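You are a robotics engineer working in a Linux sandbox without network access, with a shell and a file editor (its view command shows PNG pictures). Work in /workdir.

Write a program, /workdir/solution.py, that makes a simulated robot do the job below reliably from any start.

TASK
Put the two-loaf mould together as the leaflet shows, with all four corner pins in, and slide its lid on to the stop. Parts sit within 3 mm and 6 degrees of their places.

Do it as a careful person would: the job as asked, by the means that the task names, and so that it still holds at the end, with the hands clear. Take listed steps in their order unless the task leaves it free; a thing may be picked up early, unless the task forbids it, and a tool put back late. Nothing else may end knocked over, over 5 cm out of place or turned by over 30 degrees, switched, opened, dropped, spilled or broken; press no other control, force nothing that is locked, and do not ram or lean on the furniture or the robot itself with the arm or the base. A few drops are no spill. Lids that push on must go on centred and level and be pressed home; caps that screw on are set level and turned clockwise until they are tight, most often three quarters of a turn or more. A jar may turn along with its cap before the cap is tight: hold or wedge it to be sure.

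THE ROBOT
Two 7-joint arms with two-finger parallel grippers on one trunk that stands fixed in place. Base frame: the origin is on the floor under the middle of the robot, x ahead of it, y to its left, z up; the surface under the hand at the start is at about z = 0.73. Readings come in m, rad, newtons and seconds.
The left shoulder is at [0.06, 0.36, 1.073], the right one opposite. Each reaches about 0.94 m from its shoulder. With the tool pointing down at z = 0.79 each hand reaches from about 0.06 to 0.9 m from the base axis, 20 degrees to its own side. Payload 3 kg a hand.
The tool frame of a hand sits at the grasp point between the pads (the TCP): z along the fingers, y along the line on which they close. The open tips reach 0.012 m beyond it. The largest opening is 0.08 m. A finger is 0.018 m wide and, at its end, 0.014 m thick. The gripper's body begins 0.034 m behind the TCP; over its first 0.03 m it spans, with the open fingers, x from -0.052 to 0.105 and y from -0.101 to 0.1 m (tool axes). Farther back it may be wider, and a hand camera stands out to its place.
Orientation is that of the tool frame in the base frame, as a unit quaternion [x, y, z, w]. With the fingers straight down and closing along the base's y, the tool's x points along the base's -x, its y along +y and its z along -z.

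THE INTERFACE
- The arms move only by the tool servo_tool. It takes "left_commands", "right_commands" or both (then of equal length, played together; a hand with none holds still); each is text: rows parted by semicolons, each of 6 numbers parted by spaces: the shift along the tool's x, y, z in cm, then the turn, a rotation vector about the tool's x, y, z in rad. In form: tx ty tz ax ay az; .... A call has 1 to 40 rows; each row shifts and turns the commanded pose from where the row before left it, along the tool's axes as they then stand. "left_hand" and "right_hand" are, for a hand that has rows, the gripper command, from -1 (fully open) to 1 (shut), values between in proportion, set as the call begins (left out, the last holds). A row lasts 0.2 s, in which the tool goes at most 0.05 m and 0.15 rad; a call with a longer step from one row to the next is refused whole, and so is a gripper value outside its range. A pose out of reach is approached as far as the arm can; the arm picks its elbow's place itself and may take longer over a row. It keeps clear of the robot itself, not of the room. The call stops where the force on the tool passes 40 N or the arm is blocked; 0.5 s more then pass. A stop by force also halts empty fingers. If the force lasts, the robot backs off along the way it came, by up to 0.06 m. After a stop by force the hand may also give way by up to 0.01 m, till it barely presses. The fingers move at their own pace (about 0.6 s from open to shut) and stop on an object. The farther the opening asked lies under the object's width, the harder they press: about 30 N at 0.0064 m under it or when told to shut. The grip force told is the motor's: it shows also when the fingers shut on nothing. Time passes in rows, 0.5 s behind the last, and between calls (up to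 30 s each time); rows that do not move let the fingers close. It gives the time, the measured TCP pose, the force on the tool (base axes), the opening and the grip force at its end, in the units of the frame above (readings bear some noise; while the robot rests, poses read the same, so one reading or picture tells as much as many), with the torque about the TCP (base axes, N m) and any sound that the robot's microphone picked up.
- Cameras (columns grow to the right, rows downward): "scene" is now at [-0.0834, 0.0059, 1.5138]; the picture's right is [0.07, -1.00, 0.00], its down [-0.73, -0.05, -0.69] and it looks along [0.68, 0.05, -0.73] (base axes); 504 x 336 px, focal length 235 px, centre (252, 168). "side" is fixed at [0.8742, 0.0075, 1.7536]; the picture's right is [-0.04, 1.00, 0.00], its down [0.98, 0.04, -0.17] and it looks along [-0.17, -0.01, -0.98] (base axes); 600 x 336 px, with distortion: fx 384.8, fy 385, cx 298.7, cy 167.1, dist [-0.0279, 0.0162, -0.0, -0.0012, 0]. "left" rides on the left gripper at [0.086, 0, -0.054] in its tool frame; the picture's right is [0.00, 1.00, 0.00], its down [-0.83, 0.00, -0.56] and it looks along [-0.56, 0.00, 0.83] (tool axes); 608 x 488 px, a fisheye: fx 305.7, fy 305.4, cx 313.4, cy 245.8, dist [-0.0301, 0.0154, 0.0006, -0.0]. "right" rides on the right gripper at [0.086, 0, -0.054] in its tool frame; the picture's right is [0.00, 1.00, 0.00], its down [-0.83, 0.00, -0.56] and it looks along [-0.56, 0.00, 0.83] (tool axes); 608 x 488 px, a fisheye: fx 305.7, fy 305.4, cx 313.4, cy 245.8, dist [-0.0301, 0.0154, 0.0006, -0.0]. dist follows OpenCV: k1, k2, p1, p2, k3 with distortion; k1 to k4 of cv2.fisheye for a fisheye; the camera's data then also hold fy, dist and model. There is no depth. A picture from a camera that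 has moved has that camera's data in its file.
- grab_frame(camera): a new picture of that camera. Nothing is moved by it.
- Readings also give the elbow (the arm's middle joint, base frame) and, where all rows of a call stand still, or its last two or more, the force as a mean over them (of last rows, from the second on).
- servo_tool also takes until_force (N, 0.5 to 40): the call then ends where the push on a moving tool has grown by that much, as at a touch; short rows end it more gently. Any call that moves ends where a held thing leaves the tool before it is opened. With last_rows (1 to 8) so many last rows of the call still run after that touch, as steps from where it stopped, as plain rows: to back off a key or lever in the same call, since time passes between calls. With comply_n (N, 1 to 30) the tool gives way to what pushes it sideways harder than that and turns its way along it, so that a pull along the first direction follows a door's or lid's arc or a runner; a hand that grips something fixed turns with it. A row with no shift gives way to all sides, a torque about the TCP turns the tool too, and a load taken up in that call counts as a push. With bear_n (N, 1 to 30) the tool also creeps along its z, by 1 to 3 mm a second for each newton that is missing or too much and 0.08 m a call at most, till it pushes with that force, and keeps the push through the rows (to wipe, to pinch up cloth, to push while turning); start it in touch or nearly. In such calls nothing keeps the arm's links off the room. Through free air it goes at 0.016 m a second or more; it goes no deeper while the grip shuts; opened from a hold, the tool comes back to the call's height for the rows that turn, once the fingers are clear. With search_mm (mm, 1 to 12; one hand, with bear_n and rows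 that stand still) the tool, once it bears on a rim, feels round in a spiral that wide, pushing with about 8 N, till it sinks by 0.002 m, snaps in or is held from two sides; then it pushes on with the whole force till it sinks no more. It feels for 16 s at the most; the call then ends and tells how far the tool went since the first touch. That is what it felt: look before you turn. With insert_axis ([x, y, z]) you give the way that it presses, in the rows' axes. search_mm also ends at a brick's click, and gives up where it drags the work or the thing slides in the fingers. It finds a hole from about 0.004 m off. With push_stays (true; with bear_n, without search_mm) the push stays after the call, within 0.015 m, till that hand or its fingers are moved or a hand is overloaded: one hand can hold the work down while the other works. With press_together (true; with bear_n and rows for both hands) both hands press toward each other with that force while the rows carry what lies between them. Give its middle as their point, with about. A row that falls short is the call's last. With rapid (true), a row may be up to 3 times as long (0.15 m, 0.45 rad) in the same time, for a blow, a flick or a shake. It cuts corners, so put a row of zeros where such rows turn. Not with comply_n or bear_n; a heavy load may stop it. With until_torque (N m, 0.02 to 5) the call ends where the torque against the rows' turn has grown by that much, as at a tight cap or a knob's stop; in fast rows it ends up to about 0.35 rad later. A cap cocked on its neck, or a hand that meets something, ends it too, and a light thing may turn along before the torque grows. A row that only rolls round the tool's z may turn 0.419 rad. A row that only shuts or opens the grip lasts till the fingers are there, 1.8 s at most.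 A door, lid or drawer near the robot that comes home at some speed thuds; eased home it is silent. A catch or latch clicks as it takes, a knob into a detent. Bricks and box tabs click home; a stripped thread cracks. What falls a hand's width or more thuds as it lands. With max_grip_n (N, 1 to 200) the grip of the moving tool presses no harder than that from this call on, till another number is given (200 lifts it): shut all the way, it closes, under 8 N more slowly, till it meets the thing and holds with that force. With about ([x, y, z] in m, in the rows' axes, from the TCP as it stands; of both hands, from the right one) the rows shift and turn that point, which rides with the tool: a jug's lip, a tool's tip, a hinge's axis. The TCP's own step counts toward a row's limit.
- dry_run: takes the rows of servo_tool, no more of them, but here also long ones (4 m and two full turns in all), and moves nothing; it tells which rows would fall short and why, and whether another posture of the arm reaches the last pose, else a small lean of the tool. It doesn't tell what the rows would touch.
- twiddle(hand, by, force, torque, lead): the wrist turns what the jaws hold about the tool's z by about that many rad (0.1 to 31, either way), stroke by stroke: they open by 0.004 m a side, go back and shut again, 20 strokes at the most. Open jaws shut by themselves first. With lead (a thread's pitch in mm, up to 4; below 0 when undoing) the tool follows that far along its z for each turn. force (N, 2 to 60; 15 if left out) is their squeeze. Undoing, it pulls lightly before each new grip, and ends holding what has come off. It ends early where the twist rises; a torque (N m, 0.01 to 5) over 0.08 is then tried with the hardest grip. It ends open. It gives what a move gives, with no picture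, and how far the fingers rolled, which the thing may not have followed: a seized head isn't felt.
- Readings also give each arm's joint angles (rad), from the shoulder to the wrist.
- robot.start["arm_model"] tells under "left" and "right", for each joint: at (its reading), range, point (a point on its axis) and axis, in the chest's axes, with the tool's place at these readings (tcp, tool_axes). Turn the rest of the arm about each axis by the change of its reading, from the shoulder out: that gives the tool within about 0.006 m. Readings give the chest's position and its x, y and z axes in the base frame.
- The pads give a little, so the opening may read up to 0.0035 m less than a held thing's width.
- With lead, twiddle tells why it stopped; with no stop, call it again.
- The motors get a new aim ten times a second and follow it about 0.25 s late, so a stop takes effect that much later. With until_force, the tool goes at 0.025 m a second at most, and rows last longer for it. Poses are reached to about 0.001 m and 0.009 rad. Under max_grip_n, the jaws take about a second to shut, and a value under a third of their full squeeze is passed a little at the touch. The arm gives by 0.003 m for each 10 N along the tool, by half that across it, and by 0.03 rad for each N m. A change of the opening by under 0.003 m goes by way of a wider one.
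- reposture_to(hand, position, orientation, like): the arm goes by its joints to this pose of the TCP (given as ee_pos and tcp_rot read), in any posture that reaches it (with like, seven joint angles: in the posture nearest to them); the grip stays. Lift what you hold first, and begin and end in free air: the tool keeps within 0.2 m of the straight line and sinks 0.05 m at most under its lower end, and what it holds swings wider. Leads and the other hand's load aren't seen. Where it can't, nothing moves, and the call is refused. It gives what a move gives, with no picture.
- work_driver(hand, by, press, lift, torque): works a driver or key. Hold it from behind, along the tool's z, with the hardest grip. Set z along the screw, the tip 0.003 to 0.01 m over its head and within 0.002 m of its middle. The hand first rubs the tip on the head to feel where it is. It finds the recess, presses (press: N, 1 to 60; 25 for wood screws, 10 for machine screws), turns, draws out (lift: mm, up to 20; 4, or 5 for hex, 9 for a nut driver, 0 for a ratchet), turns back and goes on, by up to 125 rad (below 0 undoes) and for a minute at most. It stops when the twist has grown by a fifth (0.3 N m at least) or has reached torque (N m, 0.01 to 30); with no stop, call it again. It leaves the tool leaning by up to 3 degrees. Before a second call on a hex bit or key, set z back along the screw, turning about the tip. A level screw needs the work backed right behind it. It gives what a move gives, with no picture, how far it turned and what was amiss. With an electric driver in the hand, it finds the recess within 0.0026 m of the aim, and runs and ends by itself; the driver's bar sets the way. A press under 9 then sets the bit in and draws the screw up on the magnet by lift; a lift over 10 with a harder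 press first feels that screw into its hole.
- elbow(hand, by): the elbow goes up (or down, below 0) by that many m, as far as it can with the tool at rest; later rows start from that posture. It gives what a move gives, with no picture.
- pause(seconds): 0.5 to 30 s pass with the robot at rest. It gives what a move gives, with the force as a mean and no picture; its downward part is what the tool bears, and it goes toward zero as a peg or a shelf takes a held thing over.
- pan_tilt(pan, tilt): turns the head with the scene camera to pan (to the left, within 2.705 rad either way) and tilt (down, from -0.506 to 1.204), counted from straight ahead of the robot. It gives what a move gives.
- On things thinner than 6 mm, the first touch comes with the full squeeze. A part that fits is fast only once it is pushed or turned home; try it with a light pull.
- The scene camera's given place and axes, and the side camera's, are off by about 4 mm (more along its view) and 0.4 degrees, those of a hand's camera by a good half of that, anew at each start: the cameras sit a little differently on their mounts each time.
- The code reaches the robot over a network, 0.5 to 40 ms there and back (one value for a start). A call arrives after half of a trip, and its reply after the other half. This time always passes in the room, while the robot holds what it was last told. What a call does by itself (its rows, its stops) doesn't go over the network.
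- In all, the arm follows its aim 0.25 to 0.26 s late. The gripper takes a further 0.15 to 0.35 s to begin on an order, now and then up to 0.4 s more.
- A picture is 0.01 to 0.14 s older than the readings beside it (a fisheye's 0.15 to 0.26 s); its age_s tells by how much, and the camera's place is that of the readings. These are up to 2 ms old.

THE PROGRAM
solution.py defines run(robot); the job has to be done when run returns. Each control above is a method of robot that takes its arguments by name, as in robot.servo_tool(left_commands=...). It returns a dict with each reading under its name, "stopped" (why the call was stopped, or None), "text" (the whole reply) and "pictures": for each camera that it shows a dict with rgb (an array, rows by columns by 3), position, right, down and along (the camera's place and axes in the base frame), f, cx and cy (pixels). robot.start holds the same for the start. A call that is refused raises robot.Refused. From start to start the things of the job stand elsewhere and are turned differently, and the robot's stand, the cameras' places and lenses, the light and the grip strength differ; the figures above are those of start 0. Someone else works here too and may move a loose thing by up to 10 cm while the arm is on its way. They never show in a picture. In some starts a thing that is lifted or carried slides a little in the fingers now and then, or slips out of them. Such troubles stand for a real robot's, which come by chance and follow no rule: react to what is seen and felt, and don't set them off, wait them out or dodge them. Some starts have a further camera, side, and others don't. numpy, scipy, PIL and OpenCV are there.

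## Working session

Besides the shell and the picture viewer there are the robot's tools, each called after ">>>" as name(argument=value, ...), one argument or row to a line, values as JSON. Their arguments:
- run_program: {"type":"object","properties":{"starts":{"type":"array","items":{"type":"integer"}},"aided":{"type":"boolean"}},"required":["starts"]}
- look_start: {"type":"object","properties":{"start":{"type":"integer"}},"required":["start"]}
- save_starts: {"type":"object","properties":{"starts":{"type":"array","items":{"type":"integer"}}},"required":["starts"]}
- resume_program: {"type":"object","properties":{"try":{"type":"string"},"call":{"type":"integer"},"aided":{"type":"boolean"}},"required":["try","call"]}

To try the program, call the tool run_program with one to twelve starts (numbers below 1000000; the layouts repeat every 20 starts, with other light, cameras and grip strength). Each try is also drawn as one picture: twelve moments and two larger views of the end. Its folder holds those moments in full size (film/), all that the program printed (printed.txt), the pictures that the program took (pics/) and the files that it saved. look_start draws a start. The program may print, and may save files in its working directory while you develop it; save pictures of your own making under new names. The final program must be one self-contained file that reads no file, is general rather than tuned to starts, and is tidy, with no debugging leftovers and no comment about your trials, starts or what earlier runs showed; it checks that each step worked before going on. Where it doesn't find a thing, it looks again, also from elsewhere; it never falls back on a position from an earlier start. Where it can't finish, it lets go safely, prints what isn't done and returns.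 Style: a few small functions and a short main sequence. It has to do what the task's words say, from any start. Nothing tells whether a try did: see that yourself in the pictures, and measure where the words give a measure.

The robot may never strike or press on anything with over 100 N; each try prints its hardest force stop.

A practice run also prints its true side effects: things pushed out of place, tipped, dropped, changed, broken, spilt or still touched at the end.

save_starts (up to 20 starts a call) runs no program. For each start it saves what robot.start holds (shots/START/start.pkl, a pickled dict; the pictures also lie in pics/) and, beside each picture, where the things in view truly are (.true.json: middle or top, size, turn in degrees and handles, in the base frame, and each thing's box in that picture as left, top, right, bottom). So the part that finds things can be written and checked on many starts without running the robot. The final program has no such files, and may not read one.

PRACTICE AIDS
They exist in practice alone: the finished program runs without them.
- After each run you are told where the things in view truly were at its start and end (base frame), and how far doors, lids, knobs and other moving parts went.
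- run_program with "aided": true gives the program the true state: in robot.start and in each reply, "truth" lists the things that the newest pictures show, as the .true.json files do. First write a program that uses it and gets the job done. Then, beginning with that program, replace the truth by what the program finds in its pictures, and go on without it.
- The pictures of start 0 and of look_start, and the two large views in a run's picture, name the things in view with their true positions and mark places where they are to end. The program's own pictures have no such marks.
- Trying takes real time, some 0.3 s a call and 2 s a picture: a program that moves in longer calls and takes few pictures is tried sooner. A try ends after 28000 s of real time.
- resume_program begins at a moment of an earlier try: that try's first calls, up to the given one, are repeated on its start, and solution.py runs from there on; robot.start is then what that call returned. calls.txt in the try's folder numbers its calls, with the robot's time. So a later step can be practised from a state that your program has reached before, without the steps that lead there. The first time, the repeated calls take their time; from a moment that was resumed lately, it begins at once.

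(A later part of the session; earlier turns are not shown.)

```bash
cd /workdir && ls src && wc -l src/*.py && cat build.sh && cat src/f_job.py
```

```text
a_geom.py
b_shapes.py
c_vision.py
d_rig.py
e_bench.py
f_job.py
   53 src/a_geom.py
  100 src/b_shapes.py
  209 src/c_vision.py
  103 src/d_rig.py
  112 src/e_bench.py
  254 src/f_job.py
  831 total
#!/bin/bash
# build.sh [final|dev|exp]
cd /workdir
case $1 in
final) cat src/*.py > solution.py;;
exp) cat src/*.py state.py exp.py hooks.py > solution.py;;
*) cat src/*.py hooks.py > solution.py;;
esac
python3 -m py_compile solution.py
# ---------------------------------------------------------------- getting about and finding things

TRAVEL = 910.0      # the height of the fingers at which what they carry clears everything


def hop(rig, hand, goal, **options):
    """Goes up, over and, ready to stop at a touch, down to the goal."""
    here = rig.aim[hand]
    near = np.linalg.norm((goal - here)[:2, 3]) < 12 and abs(wrap(yaw_of(goal) - yaw_of(here))) < 18
    above = [shifted(pose, max(TRAVEL - pose[2, 3], 0) * UP) for pose in (here, goal)]
    arrived = near or rig.travel(hand, *above, **options)
    if arrived and (near or goal[2, 3] < TRAVEL):
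        arrived = rig.move(hand, goal, step=5, until_force=12, **options)
    if not arrived:
        raise Trouble(f'the {hand} hand was stopped on its way')


def rise(rig, hand, by):
    rig.aim[hand] = rig.tool(hand)
    return rig.move(hand, shifted(rig.aim[hand], by * UP), step=12)


def overlook(rig, hand, place, **options):
    """Pictures of a place on the table from well above it, from one vantage point after another."""
    for dx, dy in ((-70, 0), (-140, 70), (-140, -70)):
        hop(rig, hand, hand_at(np.clip(place[0, 3] + dx, 520, 700), place[1, 3] + dy, 980), **options)
        yield rig.look(hand)


def survey(bench, hand, y, things):
    """Finds the things (with their height and rough turn) on the table around y, and how the hand's camera sits."""
    mount, pads, views = bench.rig.mounts[hand], Body('pads', PADS, np.eye(4), hand), []
    for view in overlook(bench.rig, hand, frame(760, y), opening=80):
        views.append(view)
        fit(views, [pads], [], {mount: (3, 3, 3, 0.05, 0.05, 0.05)}, (10, 7, 5, 3, 2))
        missing = [thing.name for thing, (z, yaw) in things.items()
                   if not thing.known() and not bench.search(view, thing, frame(760, y, TABLE + z, yaw), 200)]
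        if not missing:
            slack = {mount: (1, 1, 1, 0.15, 0.15, 0.15)} | {thing: ON_TABLE for thing in things}
            fit(views, [pads, *bench.group(*things)], bench.bodies, slack, (4, 3, 2))
            return
    raise Trouble(f'the {missing[0]} was not found')


def locate(bench, hand, thing):
    """Measures where a thing is now, from further up if the hand does not see it from where it is."""
    view = bench.rig.look(hand)
    if bench.spot(view, thing):
        return view
    for view in overlook(bench.rig, hand, thing.pose):
        if bench.spot(view, thing):
            return view
    raise Trouble(f'the {thing.name} was not found')


def close_in(bench, hand, thing, goal, **options):
    """Brings the hand to goal(), a pose reckoned from the thing, till a picture from there confirms that pose."""
    for _ in range(5):
        hop(bench.rig, hand, goal(), **options)
        view = locate(bench, hand, thing)
        if np.linalg.norm((goal() - bench.rig.tool(hand))[:3, 3]) < 8:
            return view
    raise Trouble(f'the {hand} hand did not get to the {thing.name}')


# ---------------------------------------------------------------- handling parts

def leaning(hand, grasp, places):
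    """The grasp with the smallest lean about the fingers' line at which the hand reaches it at all the places."""
    grasps = [grasp @ hand_at(0, 0, 0, 0, lean) for lean in sorted(range(-26, 27, 2), key=abs)]
    return min(grasps, key=lambda g: max(0, *(overreach(hand, place @ g) for place in places)))


def pick(bench, hand, part, upright, destination):
    """Takes a part from where it stands, with a grasp that also reaches its destination."""
    def grasp():
        return leaning(hand, upright, [part.place(), destination])

    rig = bench.rig
    close_in(bench, hand, part.bearer or part, lambda: shifted(part.place() @ grasp(), 60 * UP), opening=part.opening)
    goal = part.place() @ grasp()
    if not (rig.home_in(hand, shifted(goal, 30 * UP)) and rig.move(hand, goal, step=5, until_force=8)):
        raise Trouble(f'the fingers met something on their way to the {part.name}')
    if not any(rig.grip(hand, 0, max_grip_n=100) for _ in range(3)) or not rig.holds(hand, part.width):
        raise Trouble(f'the {part.name} was missed')
    off = untwist(inv(goal) @ rig.tool(hand)) * ((0, 0, 1, 0, 0, 0) if part.shape is PIN else (1, 0, 1, 0, 1, 0))
    part.pose, part.bearer = inv(grasp() @ twist(off)), hand
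    if not rig.move(hand, shifted(rig.aim[hand], 45 * UP), step=11) or not rig.holds(hand, part.width):
        raise Trouble(f'the {part.name} did not come along')


def let_go(bench, part, pose, bearer):
    hand, part.pose, part.bearer = part.bearer, pose, bearer
    bench.rig.grip(hand, part.opening)
    rise(bench.rig, hand, 60)


def tool_for(part, seat, way):
    """The pose of the hand at which the part that it holds is this far from the seat."""
    return seat.place() @ way @ inv(part.pose)


def off_seat(rig, part, seat):
    return untwist(inv(seat.place()) @ part.place(rig.tools()))


def hold_over(bench, part, seat):
    """Brings the carried part to the start of its way into the seat."""
    view = close_in(bench, part.bearer, seat.bearer, lambda: shifted(tool_for(part, seat, seat.ways[0]), 15 * UP))
    bench.inspect(view, part)
    if not bench.rig.home_in(part.bearer, tool_for(part, seat, seat.ways[0])):
        raise Trouble(f'the {part.name} met something above its place')


def push_in(rig, part, seat):
    """Lowers the part into the seat, and stirs it with a light push where it lands on a rim."""
    def lead(*ways, **options):
        return rig.move(part.bearer, *[tool_for(part, seat, way) for way in ways], **options)

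    if len(seat.ways) > 1 and not (lead(*seat.ways, step=5, until_force=15)
                                   and rig.home_in(part.bearer, tool_for(part, seat, seat.ways[-1]))):
        raise Trouble(f'the {part.name} caught on its way down')
    for radius in (2, 3.5, None):
        lead(frame(0, 0, -3), step=3, until_force=20)
        height = off_seat(rig, part, seat)[2]
        if height < 1.5:
            return
        if radius:
            circle = [frame(radius * np.cos(a), radius * np.sin(a), height - 3) for a in np.arange(13) * np.pi / 6]
            lead(frame(0, 0, height - 3), *circle, frame(0, 0, height - 3), until_force=20)
    raise Trouble(f'the {part.name} did not go in')


def slide_on(rig, lid, seat):
    """Feels for the ends of the lips with the lid's hooks, sinks the lid onto the walls and slides it to its stop."""
    def lead(x, y, z, **options):
        rig.move(lid.bearer, tool_for(lid, seat, frame(x, y, z)), **options)
        return off_seat(rig, lid, seat)

    start, _, height = seat.ways[0][:3, 3]
    for y in (0, 1.5, -1.5, 0, 3, -3):
        rig.home_in(lid.bearer, tool_for(lid, seat, frame(start - 6, y, height)))
        x = lead(198, y, height, step=1.2, until_force=3)[0] + 1.5
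        lead(x, y, height)
        z = lead(x, y, -3, step=1, until_force=2.5)[2] + 0.3
        lead(x, y, z)
        if lead(185, y, z, step=2, until_force=5)[0] < 192:
            break
        lead(start - 6, y, z, step=5)
    else:
        raise Trouble('the lid did not find its way under the lips')
    if not any(lead(-6, y, z, step=5, until_force=9)[0] < 2 for _ in range(3)):
        raise Trouble('the lid stuck on its way')


def sits_in(bench, view, part, seat):
    """Whether the picture shows the part in the seat."""
    part.pose, part.bearer = seat.pose, seat.bearer
    share, pose = bench.fits(view, part, [seat.pose], IN_HOLDER)[0]
    off = untwist(inv(seat.pose) @ pose)
    return share > 0.45 and np.linalg.norm(off[:3]) < 2.5 and np.linalg.norm(off[3:]) < 3


def recover(bench, hand, part):
    rig = bench.rig
    if part.bearer == hand:
        if not rig.holds(hand, part.width):
            raise RuntimeError('lost')
        if part is bench.lid:
            raise RuntimeError('lid')
        rise(rig, hand, max(part.seat.ways[0][2, 3] + 15 - off_seat(rig, part, part.seat)[2], 1))
    else:
        rig.grip(hand, part.opening)
        rise(rig, hand, 40)


def persist(bench, hand, part, step):
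    """Repeats a step with a part till it works."""
    for _ in range(4):
        try:
            return step()
        except Trouble:
            recover(bench, hand, part)
    return step()


# ---------------------------------------------------------------- the job

def corners(body):
    low, high = body.shape.boxes[0]
    return carry(body.pose, [(x, y, 0) for x in (low[0], high[0]) for y in (low[1], high[1])])


def draw_base(bench, target):
    """Hooks the tips of the open fingers into the base's near slot and draws it to the target."""
    def hook(y, z):
        return hand_at(0, y, z, 90, 15)

    rig, base = bench.rig, bench.base
    for _ in range(3):
        close_in(bench, 'right', base, lambda: base.pose @ hook(-30, 60), opening=60)
        rig.home_in('right', base.pose @ hook(-30, 24))
        rig.move('right', base.pose @ hook(-30, 8), step=4, until_force=6)
        z = rig.tool('right')[2, 3] - base.pose[2, 3]
        rig.move('right', base.pose @ hook(-30, z - 5), base.pose @ hook(-43, z - 6), step=4)
        rig.move('right', target @ hook(-43, z - 6), step=12)
        rig.move('right', target @ hook(-41, z + 6), target @ hook(-43, z + 60), step=25)
        base.pose = target
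        locate(bench, 'right', base)
        if np.linalg.norm((base.pose - target)[:3, 3]) < 12 and abs(yaw_of(inv(target) @ base.pose)) < 5:
            return
    raise Trouble('the base could not be drawn within reach')


def make_room(bench):
    """Swaps the places of the lid and the base, whose far slot the hands do not reach where it lies."""
    rig, lid = bench.rig, bench.lid
    left, right = corners(bench.rack)[:, 1].min() - 131, corners(bench.block)[:, 1].max() + 131
    y = max(min(left - 22, -30), min((left + right) / 2, right + 22))
    parking = frame(762, y, TABLE + 8, -90)
    persist(bench, 'left', lid, lambda: pick(bench, 'left', lid, lid.grasp @ frame(yaw=180), parking))
    hop(rig, 'left', frame(660, 230, 860, -90) @ inv(lid.pose))
    draw_base(bench, frame(632, y, TABLE + 16, -90))
    hop(rig, 'right', PARKED['right'])
    hop(rig, 'left', shifted(parking @ inv(lid.pose), 20 * UP))
    rig.move('left', shifted(parking @ inv(lid.pose), -5 * UP), step=4, until_force=8)
    let_go(bench, lid, parking, None)


def install(bench, part):
    def attempt():
        if part.bearer != part.hand:
            pick(bench, part.hand, part, part.grasp, part.seat.place())
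        hold_over(bench, part, part.seat)
        (slide_on if part is bench.lid else push_in)(bench.rig, part, part.seat)
        let_go(bench, part, part.seat.pose, bench.base)
        sits_in(bench, locate(bench, part.hand, bench.base), part, part.seat)

    idle = HANDS[part.hand == 'left']
    if np.linalg.norm((bench.rig.tool(idle) - PARKED[idle])[:3, 3]) > 20:
        hop(bench.rig, idle, PARKED[idle])
    persist(bench, part.hand, part, attempt)


def run(robot):
    bench = Bench(robot)
    rig = bench.rig
    survey(bench, 'right', -170, {bench.base: (16, -90), bench.lid: (8, -90), bench.block: (0, 0)})
    hop(rig, 'right', PARKED['right'])
    survey(bench, 'left', 140, {bench.rack: (0, 0)})
    make_room(bench)
    for part in bench.parts:
        install(bench, part)
    hop(rig, 'right', PARKED['right'])
```

```bash
cd /workdir && cat src/a_geom.py src/b_shapes.py src/d_rig.py src/e_bench.py
```

```text
"""Assembles the two-loaf mould and slides its lid on. Lengths are in mm, angles in degrees."""
import cv2
import numpy as np
from scipy.spatial.transform import Rotation

TABLE = 730.0
HANDS = ('left', 'right')
UP = np.array([0.0, 0.0, 1.0])


# ---------------------------------------------------------------- poses

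def frame(x=0.0, y=0.0, z=0.0, yaw=0.0, pitch=0.0, roll=0.0):
    pose = np.eye(4)
    pose[:3, :3] = Rotation.from_euler('ZYX', [yaw, pitch, roll], degrees=True).as_matrix()
    pose[:3, 3] = x, y, z
    return pose


def twist(step):
    """Pose of a small shift (mm) and rotation vector (degrees)."""
    pose = np.eye(4)
    pose[:3, :3] = cv2.Rodrigues(np.radians(step[3:]))[0]
    pose[:3, 3] = step[:3]
    return pose


def untwist(pose):
    return np.r_[pose[:3, 3], Rotation.from_matrix(pose[:3, :3]).as_rotvec(degrees=True)]


def inv(pose):
    return np.linalg.inv(pose)


def carry(pose, points):
    return np.asarray(points, float) @ pose[:3, :3].T + pose[:3, 3]


def shifted(pose, by):
    pose = pose.copy()
    pose[:3, 3] += by
    return pose


def yaw_of(pose):
    return np.degrees(np.arctan2(pose[1, 0], pose[0, 0]))


def wrap(angle, period=360.0):
    return (angle + period / 2) % period - period / 2


# ---------------------------------------------------------------- shapes

def box(x0, x1, y0, y1, z0, z1):
    return [[min(x0, x1), min(y0, y1), min(z0, z1)], [max(x0, x1), max(y0, y1), max(z0, z1)]]


def inside(boxes, points):
    points = points[:, None]
    return ((points > boxes[:, 0]) & (points < boxes[:, 1])).all(2).any(1)


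def box_edges(boxes, spacing):
    """Samples of the outer edges of a union of boxes: point, tangent, two face normals, dark side."""
    axes, rows = np.eye(3), []
    for low, high in boxes:
        for k in range(3):
            i, j, length = (k + 1) % 3, (k + 2) % 3, high[k] - low[k]
            count = int(np.ceil(length / spacing))
            for a in (-1, 1):
                for b in (-1, 1):
                    for t in (np.arange(count) + 0.5) / count:
                        point = (low + high + (high - low) * (a * axes[i] + b * axes[j])) / 2
                        point[k] = low[k] + t * length
                        rows.append([point, axes[k], a * axes[i], b * axes[j], np.zeros(3)])
    rows = np.array(rows)
    step = 0.3 * (rows[:, 2] - rows[:, 3])
    return rows[~inside(boxes, rows[:, 0] + step) & ~inside(boxes, rows[:, 0] - step)]


def rim(points, outward):
    """Samples of the rim of a dark opening in a level face."""
    return np.array([[p, np.cross(UP, o), UP, UP, -np.asarray(o, float)] for p, o in zip(points, outward)])


def hole(x, y, z, radius):
    outward = [(np.cos(a), np.sin(a), 0) for a in np.arange(8) * np.pi / 4]
    return rim((x, y, z) + radius * np.array(outward), outward)


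def slot(x, y, z, half_x, half_y):
    def spread(half):
        return np.linspace(2.5 - half, half - 2.5, int(half / 4) + 1)
    return np.concatenate(
        [rim([(x + t, y + s * half_y, z)], [(0, s, 0)]) for s in (-1, 1) for t in spread(half_x)]
        + [rim([(x + s * half_x, y + t, z)], [(s, 0, 0)]) for s in (-1, 1) for t in spread(half_y)])


def rod(radius, z0, z1):
    """Samples of an upright round rod, of which only the outline shows."""
    def outward(angle):
        return np.array([np.cos(angle), np.sin(angle), 0])
    half = np.pi / 16
    return np.array([[radius * outward(a) + z * UP, UP, outward(a - half), outward(a + half), 0 * UP]
                     for a in np.arange(16) * 2 * half for z in np.arange(z0, z1, 2.0)])


def collar(radius, z, face):
    """Samples of the round edge of a rod's upper (face 1) or lower (face -1) end."""
    outward = [np.array([np.cos(a), np.sin(a), 0]) for a in np.arange(20) * np.pi / 10]
    return np.array([[radius * o + z * UP, np.cross(UP, o), o, face * UP, 0 * UP] for o in outward])


def border(start, end, dark):
    """Samples of a straight border with its dark side toward dark."""
    along = np.subtract(end, start) / np.linalg.norm(np.subtract(end, start))
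    return np.array([[point, along, UP, UP, dark] for point in np.linspace(start, end, 6)])


class Shape:
    """A rigid body as boxes, with the edges by which it is found in a picture; blank boxes only hide things."""

    def __init__(self, boxes, extra=(), spacing=8.0, blank=()):
        self.boxes = np.array([*boxes, *blank], float)
        self.edges = np.concatenate([box_edges(np.array(boxes, float), spacing), *extra] if boxes else extra)
        self.top = self.edges[:, 0, 2].max()


BOTH = (-1, 1)
BASE = Shape([box(-131, 131, -56, 56, -16, -0.3)],
             [slot(0, 44.1 * s, -0.7, 81.2, 2.4) for s in BOTH] + [slot(100 * s, 0, -0.7, 2.55, 20.7) for s in BOTH]
             + [hole(117.2 * s, 34 * t, -0.7, 3.6) for s in BOTH for t in BOTH])
SIDE = Shape([box(-104, 104, -2, 2, 0, 70.2), box(-80.3, 80.3, -2, 2, -10, 0), box(-99.7, 99.7, -9.1, -2, 67.5, 70.2)]
             + [box(103 * s, 128 * s, -2, 19, 0, 14) for s in BOTH],
             [hole(117.2 * s, 10, 14, 4.6) for s in BOTH], spacing=6, blank=[box(-7, 7, 2, 7.5, 0, 66.5)])
END = Shape([box(-41.5, 41.5, -2, 2, 0, 70), box(-19, 19, -2, 2, -10, 0), box(-41.5, 41.5, -28, -2, 14.8, 28)],
            [hole(34 * s, -17.2, 28, 4.2) for s in BOTH], spacing=4)
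DIVIDER = Shape([box(-41, 41, -2, 2, 0, 68)], spacing=4)
LID = Shape([box(-107.5, 107.5, -57.5, 57.5, 0, 3), box(104.5, 107.5, -54.5, 54.5, -7, 0),
             box(-21.3, 21.3, -8.6, 8.6, 3, 25.5)]
            + [box(-107.5, 107.5, 54.5 * s, 57.5 * s, -8, 0) for s in BOTH], spacing=6)
PIN = Shape([], [rod(7.8, 2, 27), collar(7.8, 28.5, 1), collar(7.5, 0.5, -1), rod(2.9, -32, -1)],
            blank=[box(-6, 6, -6, 6, 0, 28), box(-2, 2, -2, 2, -38, 0)])
PADS = Shape([], [border((-9, 49.1 * s, -7.5), (-9, 49.4 * s, 3.5), (0, -s, 0)) for s in BOTH]
             + [border((-7.5, 49.2 * s, 5.4), (7.5, 49.2 * s, 5.4), (0, -s, 0)) for s in BOTH]
             + [border((9, 41.5 * s, 6.1), (9, 47 * s, 6.1), (-1, 0, 0)) for s in BOTH]
             + [border((-9, 41.5 * s, -9.2), (-9, 47 * s, -9.2), (0, 0, 1)) for s in BOTH])
RACK = Shape([box(-145, 145, -77.5, 77.5, 0, 15)])
BLOCK = Shape([box(-89.7, 89.7, -29.7, 29.7, 0, 44.8)])


# ---------------------------------------------------------------- the robot

FLIP = np.diag([-1.0, 1.0, -1.0, 1.0])       # from a hand's upright frame (z up, camera at -x) to its tool frame
WRIST_MIDDLE = {'left': -70, 'right': 60}    # the yaw in the middle of each wrist's range
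SHOULDERS = {'left': (60, 360, 1073), 'right': (60, -360, 1073)}
PARKED = {'left': frame(470, 400, 990), 'right': frame(470, -420, 990)}


def hand_at(x, y, z, yaw=0.0, lean=0.0):
    return frame(x, y, z, yaw, -lean)


def coordinates(hand, pose):
    yaw, pitch, roll = Rotation.from_matrix(pose[:3, :3]).as_euler('ZYX', degrees=True)
    return np.r_[pose[:3, 3], WRIST_MIDDLE[hand] + wrap(yaw - WRIST_MIDDLE[hand]), pitch, roll]


def overreach(hand, pose):
    """How much farther than the arm comfortably stretches its wrist would be from the shoulder."""
    x, y, z = carry(inv(pose), SHOULDERS[hand])
    return np.hypot(np.hypot(x, y) - 88, z - 210) - 707


class Rig:
    """The robot: moves its hands to poses, keeps the readings and takes pictures."""

    def __init__(self, robot):
        self.robot, self.state = robot, robot.start
        self.aim = self.tools()
        self.mounts = {hand: Body('camera', None, inv(self.aim[hand]) @ camera_pose(self.state['pictures'][hand]), hand)
                       for hand in HANDS}
        self.settled = True

    def tool(self, hand):
        pose = frame(*np.array(self.state[hand + '_ee_pos']) * 1000)
        pose[:3, :3] = Rotation.from_quat(self.state[hand + '_tcp_rot']).as_matrix()
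        return pose @ FLIP

    def tools(self):
        return {hand: self.tool(hand) for hand in HANDS}

    def opening(self, hand):
        return self.state[hand + '_width'] * 1000

    def force(self, hand):
        return np.array(self.state[hand + '_wrist_force'])

    def holds(self, hand, width):
        return abs(self.opening(hand) - width) < 2.5 and self.state[hand + '_grasp_force'] > 8

    def settle(self):
        if not self.settled:
            self.state, self.settled = self.robot.pause(seconds=0.8), True

    def look(self, hand):
        self.settle()
        picture = self.robot.grab_frame(camera=hand)['pictures'][hand]
        return View(hand, picture, self.mounts[hand], self.tools(), {h: self.opening(h) for h in HANDS})

    def move(self, hand, *goals, step=46.0, opening=None, rest=0, **options):
        """Leads the aim through the goals in rows of at most step mm. False if the robot stopped on the way."""
        path = [self.aim[hand]]
        for goal in goals:
            start, end = coordinates(hand, path[-1]), coordinates(hand, goal)
            count = int(max(np.linalg.norm((end - start)[:3]) / step, np.linalg.norm((end - start)[3:]) / 8.2)) + 1
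            path += [frame(*c) for c in np.linspace(start, end, count + 1)[1:]]
        path += [path[-1]] * rest
        if opening is not None:
            options[hand + '_hand'] = 1 - opening / 40
        self.settled = False
        for first in range(0, len(path) - 1, 40):
            piece = path[first:first + 41]
            rows = [untwist(FLIP @ inv(a) @ b @ FLIP) * np.repeat([0.1, np.pi / 180], 3) for a, b in zip(piece, piece[1:])]
            options[hand + '_commands'] = ';'.join(' '.join(f'{v:.5f}' for v in row) for row in rows)
            self.state = self.robot.servo_tool(**options)
            astray = self.state['stopped'] or np.linalg.norm((self.tool(hand) - piece[-1])[:3, 3]) > 12
            self.aim[hand] = self.tool(hand) if astray else piece[-1]
            if self.state['stopped']:
                return False
        return True

    def travel(self, hand, *goals, **options):
        """A long move through free air, after which the aim is reckoned anew from where the hand is."""
        arrived = self.move(hand, *goals, **options)
        self.aim[hand] = self.tool(hand)
        return arrived

    def home_in(self, hand, goal):
        """A short move that is corrected till the friction of the joints leaves no error worth the name."""
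        tips = np.array([(-50, 0, -50), (50, 0, -50)])
        for attempt in range(5):
            if not self.move(hand, goal, step=5, **({} if attempt else {'until_force': 12})):
                return False
            miss = inv(goal) @ self.tool(hand)
            if (abs(carry(miss, tips) - tips) < (0.7, 0.7, 1.2)).all():
                break
            self.aim[hand] = goal @ twist(0.6 * untwist(miss))
        return True

    def grip(self, hand, opening, **options):
        return self.move(hand, opening=opening, rest=1, **options)


# ---------------------------------------------------------------- the things on the table

ON_TABLE = (15, 15, 0, 0, 0, 8)              # tolerances of a fit: shifts along and turns about a thing's own axes
PLAY = (0.4, 0.3, 0, 0.4, 0, 0.15)
IN_HOLDER = (1.5, 1, 1, 0.7, 0.7, 0.5)
GRIPPED = (1, 0.4, 0.3, 0.2, 0.15, 0.5)      # these three along and about the hand's axes
SLID = (2, 0.4, 3, 0.2, 0.2, 0.5)
SLID_AND_TURNED = (4, 0.4, 4, 0.2, 3, 0.5)
FOUND = 0.55                                 # the share of agreeing edges above which a fit is believed


class Trouble(Exception):
    """A step did not work out."""


class Seat(Body):
    """A place for a part on a bearer, with the poses by which the part nears it; from the first one it is looked at."""

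    def __init__(self, bearer, pose, *ways):
        super().__init__('seat', None, pose, bearer)
        self.ways = ways


class Part(Body):
    """A part of the mould: its places in the holder and in the mould, and how it is gripped."""

    def __init__(self, name, shape, home, seat, hand, grasp, width, opening):
        super().__init__(name, shape, home.pose, home.bearer)
        self.home, self.seat, self.hand, self.grasp, self.width, self.opening = home, seat, hand, grasp, width, opening


class Bench:
    """The robot and what it knows of the things on the table."""

    def __init__(self, robot):
        self.rig = Rig(robot)
        base, rack, block = Body('base', BASE), Body('rack', RACK), Body('pin holder', BLOCK)
        tongue, shank = (frame(0, 0, 28), frame(0, 0, 13)), (frame(0, 0, 60), frame(0, 0, 41))
        between_sides = (frame(0, 15, 95, 15), frame(0, 15, 74, 15), frame(0, 15, 63, 15), frame(0, 15, 62),
                         frame(0, 2, 45), frame(0, 2, 16), frame(0, 0, 13))
        sides = [Part(name, SIDE, Seat(rack, frame(0, y, 15.6), *tongue), Seat(base, frame(yaw=yaw) @ frame(0, -44), *tongue),
                      'left', frame(0, 2.5, 55, yaw), 9, 30)
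                 for name, y, yaw in (('near side', 56, 0), ('far side', 12, 180))]
        ends = [Part(name, END, Seat(rack, frame(94 * s, -40, 15.6), *tongue),
                     Seat(base, frame(100 * s, 0, 0, 90 * s), *between_sides), 'left', frame(x, 0, 43, 180), 4, 20)
                for name, s, x in (('left end', -1, 0), ('right end', 1, -18))]
        pins = [Part(f'pin {k + 1}', PIN, Seat(block, frame(45 * k - 67.5, 0, 45), *shank),
                     Seat(base, frame(117.2 * s, 34 * t, 28, 180), *shank), 'right', frame(0, 0, 17), 15.6, 32)
                for k, (s, t) in enumerate([(-1, 1), (-1, -1), (1, 1), (1, -1)])]
        divider = Part('divider', DIVIDER, Seat(rack, frame(0, -45, 5), *tongue),
                       Seat(base, frame(yaw=90), frame(0, 0, 105), frame(0, 0, 73)), 'left', frame(0, 0, 43), 4, 20)
        self.lid = Part('lid', LID, Seat(None, None), Seat(base, frame(0, 0, 70), frame(220, 0, 22), frame(220, 0, 5.3)),
                        'right', frame(0, 0, 19.5, -90), 44, 62)
        self.base, self.rack, self.block = base, rack, block
        self.parts = [*sides, *ends, *pins, divider, self.lid]
        self.bodies = [base, rack, block, *self.parts]

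    def group(self, *bearers):
        """The bodies with all that they bear."""
        return [body for body in self.bodies if body in bearers or body.bearer in bearers]

    def refine(self, view, body, slack=ON_TABLE, reaches=(5, 3, 2, 2)):
        """Fits a body to the picture, with what it bears free within its play. Returns the share of agreeing edges."""
        borne = {part: part.pose for part in self.parts if part.bearer is body}
        share = fit([view], [body, *borne], self.bodies, {body: slack} | {part: PLAY for part in borne}, reaches)
        for part, pose in borne.items():
            part.pose = pose
        return share

    def fits(self, view, body, poses, slack):
        """The shares and poses of fits that begin at these poses."""
        before, tried = body.pose, []
        for body.pose in poses:
            tried.append((self.refine(view, body, slack), body.pose))
        body.pose = before
        return tried

    def inspect(self, view, part):
        """Measures how a held part lies in the fingers, where it may have slid or turned."""
        def merit(entry):
            slip = untwist(entry[1] @ inv(part.pose))
            return entry[0] - 0.012 * min(np.linalg.norm(slip[:3]), 6) - 0.03 * min(abs(slip[4]), 6)

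        overlap = carry(part.pose, part.shape.top * UP)[2] + 6
        tried = self.fits(view, part, [part.pose], GRIPPED)
        tried += self.fits(view, part, [frame(0, 0, -z) @ part.pose for z in np.arange(-3, overlap, 3)], SLID)
        if max(share for share, _ in tried) < 0.7:
            turns = (-4, 0, 4) if part.shape is SIDE else (-12, -6, 0, 6, 12)
            slips = [frame(0, 0, z, 0, turn) @ part.pose for z in (0, -6) for turn in turns]
            tried += self.fits(view, part, slips, SLID_AND_TURNED)
        share, pose = max(tried, key=merit)
        if share > 0.5:
            part.pose = pose

    def search(self, view, body, around, span):
        """Looks for a thing on the table within span of a pose and 45 degrees of its turn. True if it is found."""
        x, y, z = around[:3, 3]
        area = max(x - span, 560), x + span, max(y - span, -385), y + span
        turns = [frame(0, 0, z, yaw_of(around) + turn) for turn in np.arange(-45, 46, 2.5)]
        places = sweep(view, body, self.group(body), area, turns)
        share, pose = max(self.fits(view, body, places, ON_TABLE), key=lambda entry: entry[0])
        if share > FOUND:
            body.pose = pose
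        return share > FOUND

    def spot(self, view, body):
        """Brings the pose of a thing on the table up to date. False if the picture does not show it."""
        before = body.pose
        if self.refine(view, body, reaches=(8, 5, 3, 2)) > FOUND:
            return True
        body.pose = before
        return self.search(view, body, before, 120)
```

```bash
cd /workdir && cat src/c_vision.py hooks.py; cat ev.sh p.sh
```

```text
# ---------------------------------------------------------------- pictures

class Body:
    """A thing with its pose in the frame of what bears it: another body, a hand (by name) or the room (None)."""

    def __init__(self, name, shape=None, pose=None, bearer=None):
        self.name, self.shape, self.pose, self.bearer = name, shape, pose, bearer

    def place(self, tools=None):
        if self.bearer is None:
            return self.pose
        return (tools[self.bearer] if self.bearer in HANDS else self.bearer.place(tools)) @ self.pose

    def known(self):
        return self.bearer.known() if isinstance(self.bearer, Body) else self.pose is not None


def hand_boxes(opening):
    """The gripper in its upright frame: body, front block, wrist and fingers; the camera comes last."""
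    gap = opening / 2
    return np.array([box(-33, 33, -103, 103, 34, 100), box(30, 53, -16, 16, 36, 80), box(-50, 50, -50, 50, 100, 260)]
                    + [box(-10, 10, s * (gap - 1), s * (gap + 16), -13, 10) for s in BOTH]
                    + [box(-12, 12, s * (gap + 8), s * (gap + 28), 10, 36) for s in BOTH]
                    + [box(-106, -30, -14, 14, 42, 85)], float)


def blocked(boxes, eye, points):
    """Whether the boxes hide the points from the eye."""
    with np.errstate(divide='ignore', invalid='ignore'):
        t = (boxes[None] - eye) / (points - eye)[:, None, None]
    near, far = t.min(2).max(2), t.max(2).min(2)
    return ((near < far) & (far > 0) & (near < 1)).any(1)


def camera_pose(picture):
    pose = frame(*np.array(picture['position']) * 1000)
    pose[:3, :3] = Rotation.from_matrix(np.column_stack([picture[k] for k in ('right', 'down', 'along')])).as_matrix()
    return pose


class View:
    """A picture of a hand camera, with the state of the hands when it was taken."""

    def __init__(self, hand, picture, mount, tools, openings):
        self.hand, self.mount, self.tools, self.openings = hand, mount, tools, openings
        self.focal = np.array([picture['f'], picture['fy']])
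        self.centre = np.array([picture['cx'], picture['cy']])
        self.dist = picture['dist']
        self.rgb = cv2.GaussianBlur(picture['rgb'].astype(np.float32), (0, 0), 0.7)

    @property
    def pose(self):
        return self.mount.place(self.tools)

    def project(self, points):
        q = carry(inv(self.pose), points)
        radius = np.hypot(q[..., 0], q[..., 1]) + 1e-9
        angle = np.arctan2(radius, q[..., 2])
        square, (k1, k2, k3, k4) = angle * angle, self.dist
        bent = angle * (1 + square * (k1 + square * (k2 + square * (k3 + square * k4))))
        return q[..., :2] * (bent / radius)[..., None] * self.focal + self.centre

    def framed(self, pixels):
        size = np.array(self.rgb.shape[1::-1])
        return (((pixels > 5) & (pixels < size - 6)).all(-1)
                & (np.linalg.norm((pixels - self.centre) / self.focal, axis=-1) < 1.02))

    def sample(self, pixels):
        flat = pixels.reshape(len(pixels), -1, 2).astype(np.float32)
        return cv2.remap(self.rgb, flat, None, cv2.INTER_CUBIC).reshape(*pixels.shape[:-1], 3)

    def sees(self, points, bodies, anywhere=False):
        """Which points are hidden by no body and, unless anywhere, lie in the picture and behind no hand."""
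        eye, seen = self.pose[:3, 3], points[:, 2] > TABLE - 1
        solids = [(b.place(self.tools), b.shape.boxes) for b in bodies if b.known()]
        if not anywhere:
            solids += [(self.tools[h], hand_boxes(self.openings[h])[:-1 if h == self.hand else None]) for h in HANDS]
            seen &= self.framed(self.project(points))
        for pose, boxes in solids:
            seen[seen] = ~blocked(boxes, carry(inv(pose), eye), carry(inv(pose), points[seen]))
        return seen

    def edges(self, body, bodies, anywhere=False):
        """The body's edge samples that this picture shows."""
        pose, edges = body.place(self.tools), body.shape.edges
        if body.shape is PADS:
            return edges
        sight = carry(inv(pose), self.pose[:3, 3]) - edges[:, 0]
        sight /= np.linalg.norm(sight, axis=1)[:, None]
        faces = np.einsum('nki,ni->nk', edges[:, 2:4], sight)
        smooth = abs((edges[:, 2] * edges[:, 3]).sum(1) - 0.9) < 0.09
        facing = np.where(smooth, faces.prod(1) < 0, faces.max(1) > 0.05)
        across = abs((edges[:, 1] * sight).sum(1)) < 0.97
        lifted = edges[:, 0] + 1.2 * (edges[:, 2] + edges[:, 3] + edges[:, 4])
        return edges[facing & across & self.sees(carry(pose, lifted), bodies, anywhere)]

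    def crossings(self, pose, edges):
        """Pixels of edge samples, their normals (a pixel or 0.5 mm long), and whether those point to a dark side."""
        points = carry(pose, edges[:, 0])
        pixels = self.project(points)
        length = np.maximum(0.5 * self.focal[0] / np.linalg.norm(points - self.pose[:3, 3], axis=1), 1)
        along = self.project(carry(pose, edges[:, 0] + 0.1 * edges[:, 1])) - pixels
        normals = along[:, ::-1] * (-1, 1) / (np.linalg.norm(along, axis=1)[:, None] + 1e-9)
        dark = np.sign(((self.project(carry(pose, edges[:, 0] + 0.1 * edges[:, 4])) - pixels) * normals).sum(1))
        return pixels, normals * np.where(dark < 0, -length, length)[:, None], dark != 0

    def contrast(self, pixels, normals, dark, reach):
        """Offsets along the normals, and the picture's edge strength at each of them."""
        offsets = np.arange(-reach - 1, reach + 1.01, 0.5)
        line = pixels[:, None] + offsets[:, None] * normals[:, None]
        along = normals[:, None, ::-1] * (1, -1)
        colours = sum(self.sample(line + k * along) for k in (-1, 0, 1)) / 3
        drop = colours[:, :-2] - colours[:, 2:]
        strength = np.where(dark[:, None], np.maximum(drop.mean(2), 0), np.sqrt((drop ** 2).mean(2)))
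        return offsets[1:-1], strength

    def match(self, pose, edges, reach):
        """For each edge sample the picture's edge nearby: its pixel, the normal and a weight."""
        pixels, normals, dark = self.crossings(pose, edges)
        offsets, strength = self.contrast(pixels, normals, dark, reach)
        before, here, after = strength[:, :-2], strength[:, 1:-1], strength[:, 2:]
        merit = np.sqrt(here) * ((here >= before) & (here > after)) / (1 + (offsets[1:-1] / reach) ** 2)
        best = np.arange(len(pixels)), merit.argmax(1)
        before, here, after = before[best], here[best], after[best]
        fine = 0.25 * (after - before) / np.maximum(2 * here - before - after, 1e-6)
        weight = np.clip((here - 1.5) / 5, 0, 1) * (merit[best] > 0)
        pixels = pixels + (offsets[1:-1][best[1]] + np.clip(fine, -0.3, 0.3))[:, None] * normals
        return pixels, normals / (normals ** 2).sum(1)[:, None], weight


def fit(views, targets, bodies, slack, reaches=(5, 3, 2, 2)):
    """Moves the bodies (or camera mounts) in slack, each within its six tolerances, till the targets' edges
    lie on the pictures' edges. Returns the share of the lengthwise or other edges that then agree, whichever is less."""
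    free = [(body, axis, value) for body, values in slack.items() for axis, value in enumerate(values) if value]
    origin = {body: body.pose for body in slack}
    firmness = np.array([1 / value for _, _, value in free])
    x = np.zeros(len(free))

    def misses(x):
        steps = {body: np.zeros(6) for body in slack}
        for (body, axis, _), value in zip(free, x):
            steps[body][axis] = value
        for body in slack:
            body.pose = twist(steps[body]) @ origin[body] if body.bearer in HANDS else origin[body] @ twist(steps[body])
        return np.concatenate([((view.project(carry(body.place(view.tools), edges[:, 0])) - pixels) * normals).sum(1)
                               for view, body, edges, pixels, normals, _ in matches])

    for reach in reaches:
        shown = [(view, body, view.edges(body, bodies)) for view in views for body in targets]
        matches = [(view, body, edges, *view.match(body.place(view.tools), edges, reach))
                   for view, body, edges in shown if len(edges)]
        if not matches:
            return 0.0
        weight = np.concatenate([match[-1] for match in matches])
        miss = misses(x)
        slope = np.array([(misses(x + 0.01 * e) - miss) / 0.01 for e in np.eye(len(x))]).reshape(len(x), len(miss)).T
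        step = np.zeros(len(x))
        for scale in reach * np.array([1, 0.5, 0.35, 0.25, 0.25, 0.25]):
            trust = slope.T * weight / (1 + ((miss + slope @ step) / scale) ** 2) ** 2
            step = np.linalg.solve(trust @ slope + np.diag(firmness ** 2), -trust @ miss - firmness ** 2 * x)
        x = x + step
        miss = misses(x)
    agrees = (abs(miss) < 1.2) & (weight > 0.1)
    main = inv(targets[0].place(views[0].tools))
    along = np.concatenate([edges[:, 1] @ (main @ body.place(view.tools))[0, :3] for view, body, edges, *_ in matches])
    lengthwise, overall = abs(along) > 0.9, agrees.sum() / max(len(miss), 30)
    return min((agrees[kind].sum() + 5 * overall) / (kind.sum() + 5) for kind in (lengthwise, ~lengthwise))


def grain(view, xs, ys, z):
    """The picture's edges as if they lay level at height z: per cell, their direction with the angle doubled."""
    pixels = view.project(np.stack(np.broadcast_arrays(xs[:, None], ys[None], z), -1))
    flat = np.log(np.maximum(view.sample(pixels), 0) + 25)
    gx, gy = (cv2.Sobel(flat, -1, *axis) / 8 for axis in ((0, 1), (1, 0)))
    field = np.stack([(gx * gx - gy * gy).mean(2), (2 * gx * gy).mean(2)], -1)
    field /= ((gx * gx + gy * gy).mean(2) + 0.025 ** 2)[..., None]
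    return cv2.GaussianBlur(field * view.framed(pixels)[..., None], (0, 0), 0.7)


def sweep(view, body, group, area, poses, count=4, cell=3.0):
    """The likeliest places of a body with all it bears, turned as in one of the poses, anywhere in the area."""
    (x0, x1, y0, y1), margin = area, 56
    xs, ys = (np.arange(low - margin * cell, high + margin * cell, cell) for low, high in ((x0, x1), (y0, y1)))
    size, fields, found, before = (len(xs) - 2 * margin, len(ys) - 2 * margin), {}, [], body.pose
    for pose in poses:
        middle = np.array([(x0 + x1) / 2, (y0 + y1) / 2, 0])
        body.pose = shifted(pose, middle)
        total, samples = np.zeros(size, np.float32), 0
        for member in group:
            place, edges = member.place(), view.edges(member, group, anywhere=True)
            along = edges[:, 1] @ place[:3, :3].T
            level = np.flatnonzero(abs(along[:, 2]) < 0.3)[::max(len(edges) // 80, 1)]
            for (x, y, z), (u, v, _) in zip(carry(place, edges[level, 0]) - middle, along[level]):
                z = 4 * round(z / 4)
                if z not in fields:
                    fields[z] = np.moveaxis(grain(view, xs, ys, z), -1, 0).astype(np.float32, order='C')
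                i, j = margin + round(x / cell), margin + round(y / cell)
                window = fields[z][:, i:i + size[0], j:j + size[1]]
                total += np.float32(v * v - u * u) * window[0] - np.float32(2 * u * v) * window[1]
            samples += len(level)
        i, j = np.unravel_index(total.argmax(), size)
        found.append((total[i, j] / max(samples, 1), shifted(pose, (x0 + i * cell, y0 + j * cell, 0))))
    body.pose, best = before, []
    for _, pose in sorted(found, key=lambda entry: -entry[0]):
        if all(np.linalg.norm(untwist(inv(other) @ pose)) > 8 for other in best):
            best.append(pose)
    return best[:count]




# ---- dev-only logging
import pickle as _pk, os as _os, time as _tm, traceback as _tb
_SHOTS=[];_B=[None];_N=[0];_T0=_tm.time();_TRUE={}
def _truth(t):
    if not t: return
    t=t['things'] if isinstance(t,dict) else t
    for x in t:
        p=np.array(x['centre'])*1000;L=_TRUE.setdefault(x['name'],[])
        if not any(np.linalg.norm(p-q)<2.5 and abs(wrap(x['yaw']-y))<2 and abs(x['tilt']-tl)<2 for q,y,tl in L):
            if _N[0]>7 or L and x['name'].split()[-1] in('base','lid','holder'): print(f"      TRUE {x['name']} {p} yaw {x['yaw']} tilt {x['tilt']}")
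            L.append((p,x['yaw'],x['tilt']))
def _wrap():
    mv,lk,bi,sp=Rig.move,Rig.look,Bench.__init__,Bench.spot
    def init(s,r): bi(s,r);_B[0]=s
    def move(s,h,*g,**k):
        ok=mv(s,h,*g,**k);r=s.state
        c=coordinates(h,s.tool(h));e=c-coordinates(h,g[-1] if g else s.aim[h])
        f=lambda a,n=1:' '.join(f'{v:.{n}f}' for v in a)
        snd=[l[:100] for l in r['text'].split('\n') if 'sound' in l or 'hear' in l]
        st=(r['stopped'] or '').replace('the force on the tool changed by as much as was asked','touch').split('; the commanded pose')[0][:200]
        print(f"  #{_N[0]} t{r['t']:.0f}/{_tm.time()-_T0:.0f} {h[0]} [{f(c)}] e[{f(e[:3])}|{f(e[3:])}] F[{f(s.force(h))}] T[{f(r[h+'_wrist_torque'],2)}] w{s.opening(h):.1f} g{r[h+'_grasp_force']:.0f}",st,*snd)
        return ok
    def look(s,h):
        s.settle();rb=s.robot;got={}
        class P:
            def __getattr__(_,n): return getattr(rb,n)
            def grab_frame(_,**k): got['r']=rb.grab_frame(**k);return got['r']
        s.robot=P()
        try: v=lk(s,h)
        finally: s.robot=rb
        v.index=len(_SHOTS);v.truth=got['r'].get('truth')
        _SHOTS.append(dict(cam=h,call=_N[0],pic=got['r']['pictures'][h],truth=v.truth,mount=s.mounts[h].pose.copy(),
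            world=[(b.name,b.pose,getattr(b.bearer,'name',b.bearer)) for b in _B[0].bodies],r={k:x for k,x in s.state.items() if k not in('pictures','arm_model')}))
        print(f'  shot {v.index} {h} #{_N[0]}');_truth(v.truth)
        return v
    rf,ins=Bench.refine,Bench.inspect
    def refine(s,v,b,*a,**k):
        p=b.pose;q=rf(s,v,b,*a,**k);print(f'    refine {b.name} {q:.2f}',untwist(inv(p)@b.pose),'->',untwist(b.pose)[[0,1,5]] if b.bearer is None else '');return q
    def inspect(s,v,b):
        p=b.pose;r=ins(s,v,b);d=untwist(b.pose@inv(p));print('  HELD' if np.abs(d).max()<2.5 else '  !SLID',b.name,d);return r
    Rig.move,Rig.look,Bench.__init__,Bench.refine,Bench.inspect=move,look,init,refine,inspect
    def ti(s,*a): Exception.__init__(s,*a);print('  !TROUBLE',*a)
    Trouble.__init__=ti
    G=globals()
    def traced(n,show):
        f=G[n]
        def g(*a,**k):
            if not show: print('==',n,*[x.name for x in a if isinstance(x,Body)])
            r=f(*a,**k)
            if show: print('  ',n,show(r,*a))
            return r
        G[n]=g
    for n in ('install','survey','make_room','recover'): traced(n,None)
    traced('off_seat',lambda r,*a:r);traced('sits_in',lambda r,*a:'ok' if r else '!NO')
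class _Count:
    def __init__(s,r): s._r=r;s.start=r.start;s.Refused=r.Refused
    def __getattr__(s,n):
        f=getattr(s._r,n)
        def g(**k): _N[0]+=1;return f(**k)
        return g
_wrap()
_run=run
def run(robot):
    np.set_printoptions(precision=2,suppress=True,linewidth=170)
    try: _run(_Count(robot))
    except Exception:
        print('EXC',_tb.format_exc())
        for h in HANDS:
            if _B[0].rig.tool(h)[2,3]<950: _B[0].rig.look(h)
    finally:
        _pk.dump(_SHOTS,open('shots.pkl','wb'))
        print('\n'*3+' '*2500)
#!/bin/bash
# ev.sh run: notable events per start
for d in runs/$1*; do echo "--- $d $(grep -c '^== install' $d/printed.txt) installs, $(grep '^  #' $d/printed.txt | tail -1 | cut -d' ' -f3,4)"; grep -n -E '!|EXC|Error|Trouble|Not done|sound|hear' $d/printed.txt | cut -c1-190 | head -${2:-14}; done
#!/bin/bash
# p.sh run [grep]
grep -v '^ *$' runs/$1*/printed.txt | cut -c1-210
```

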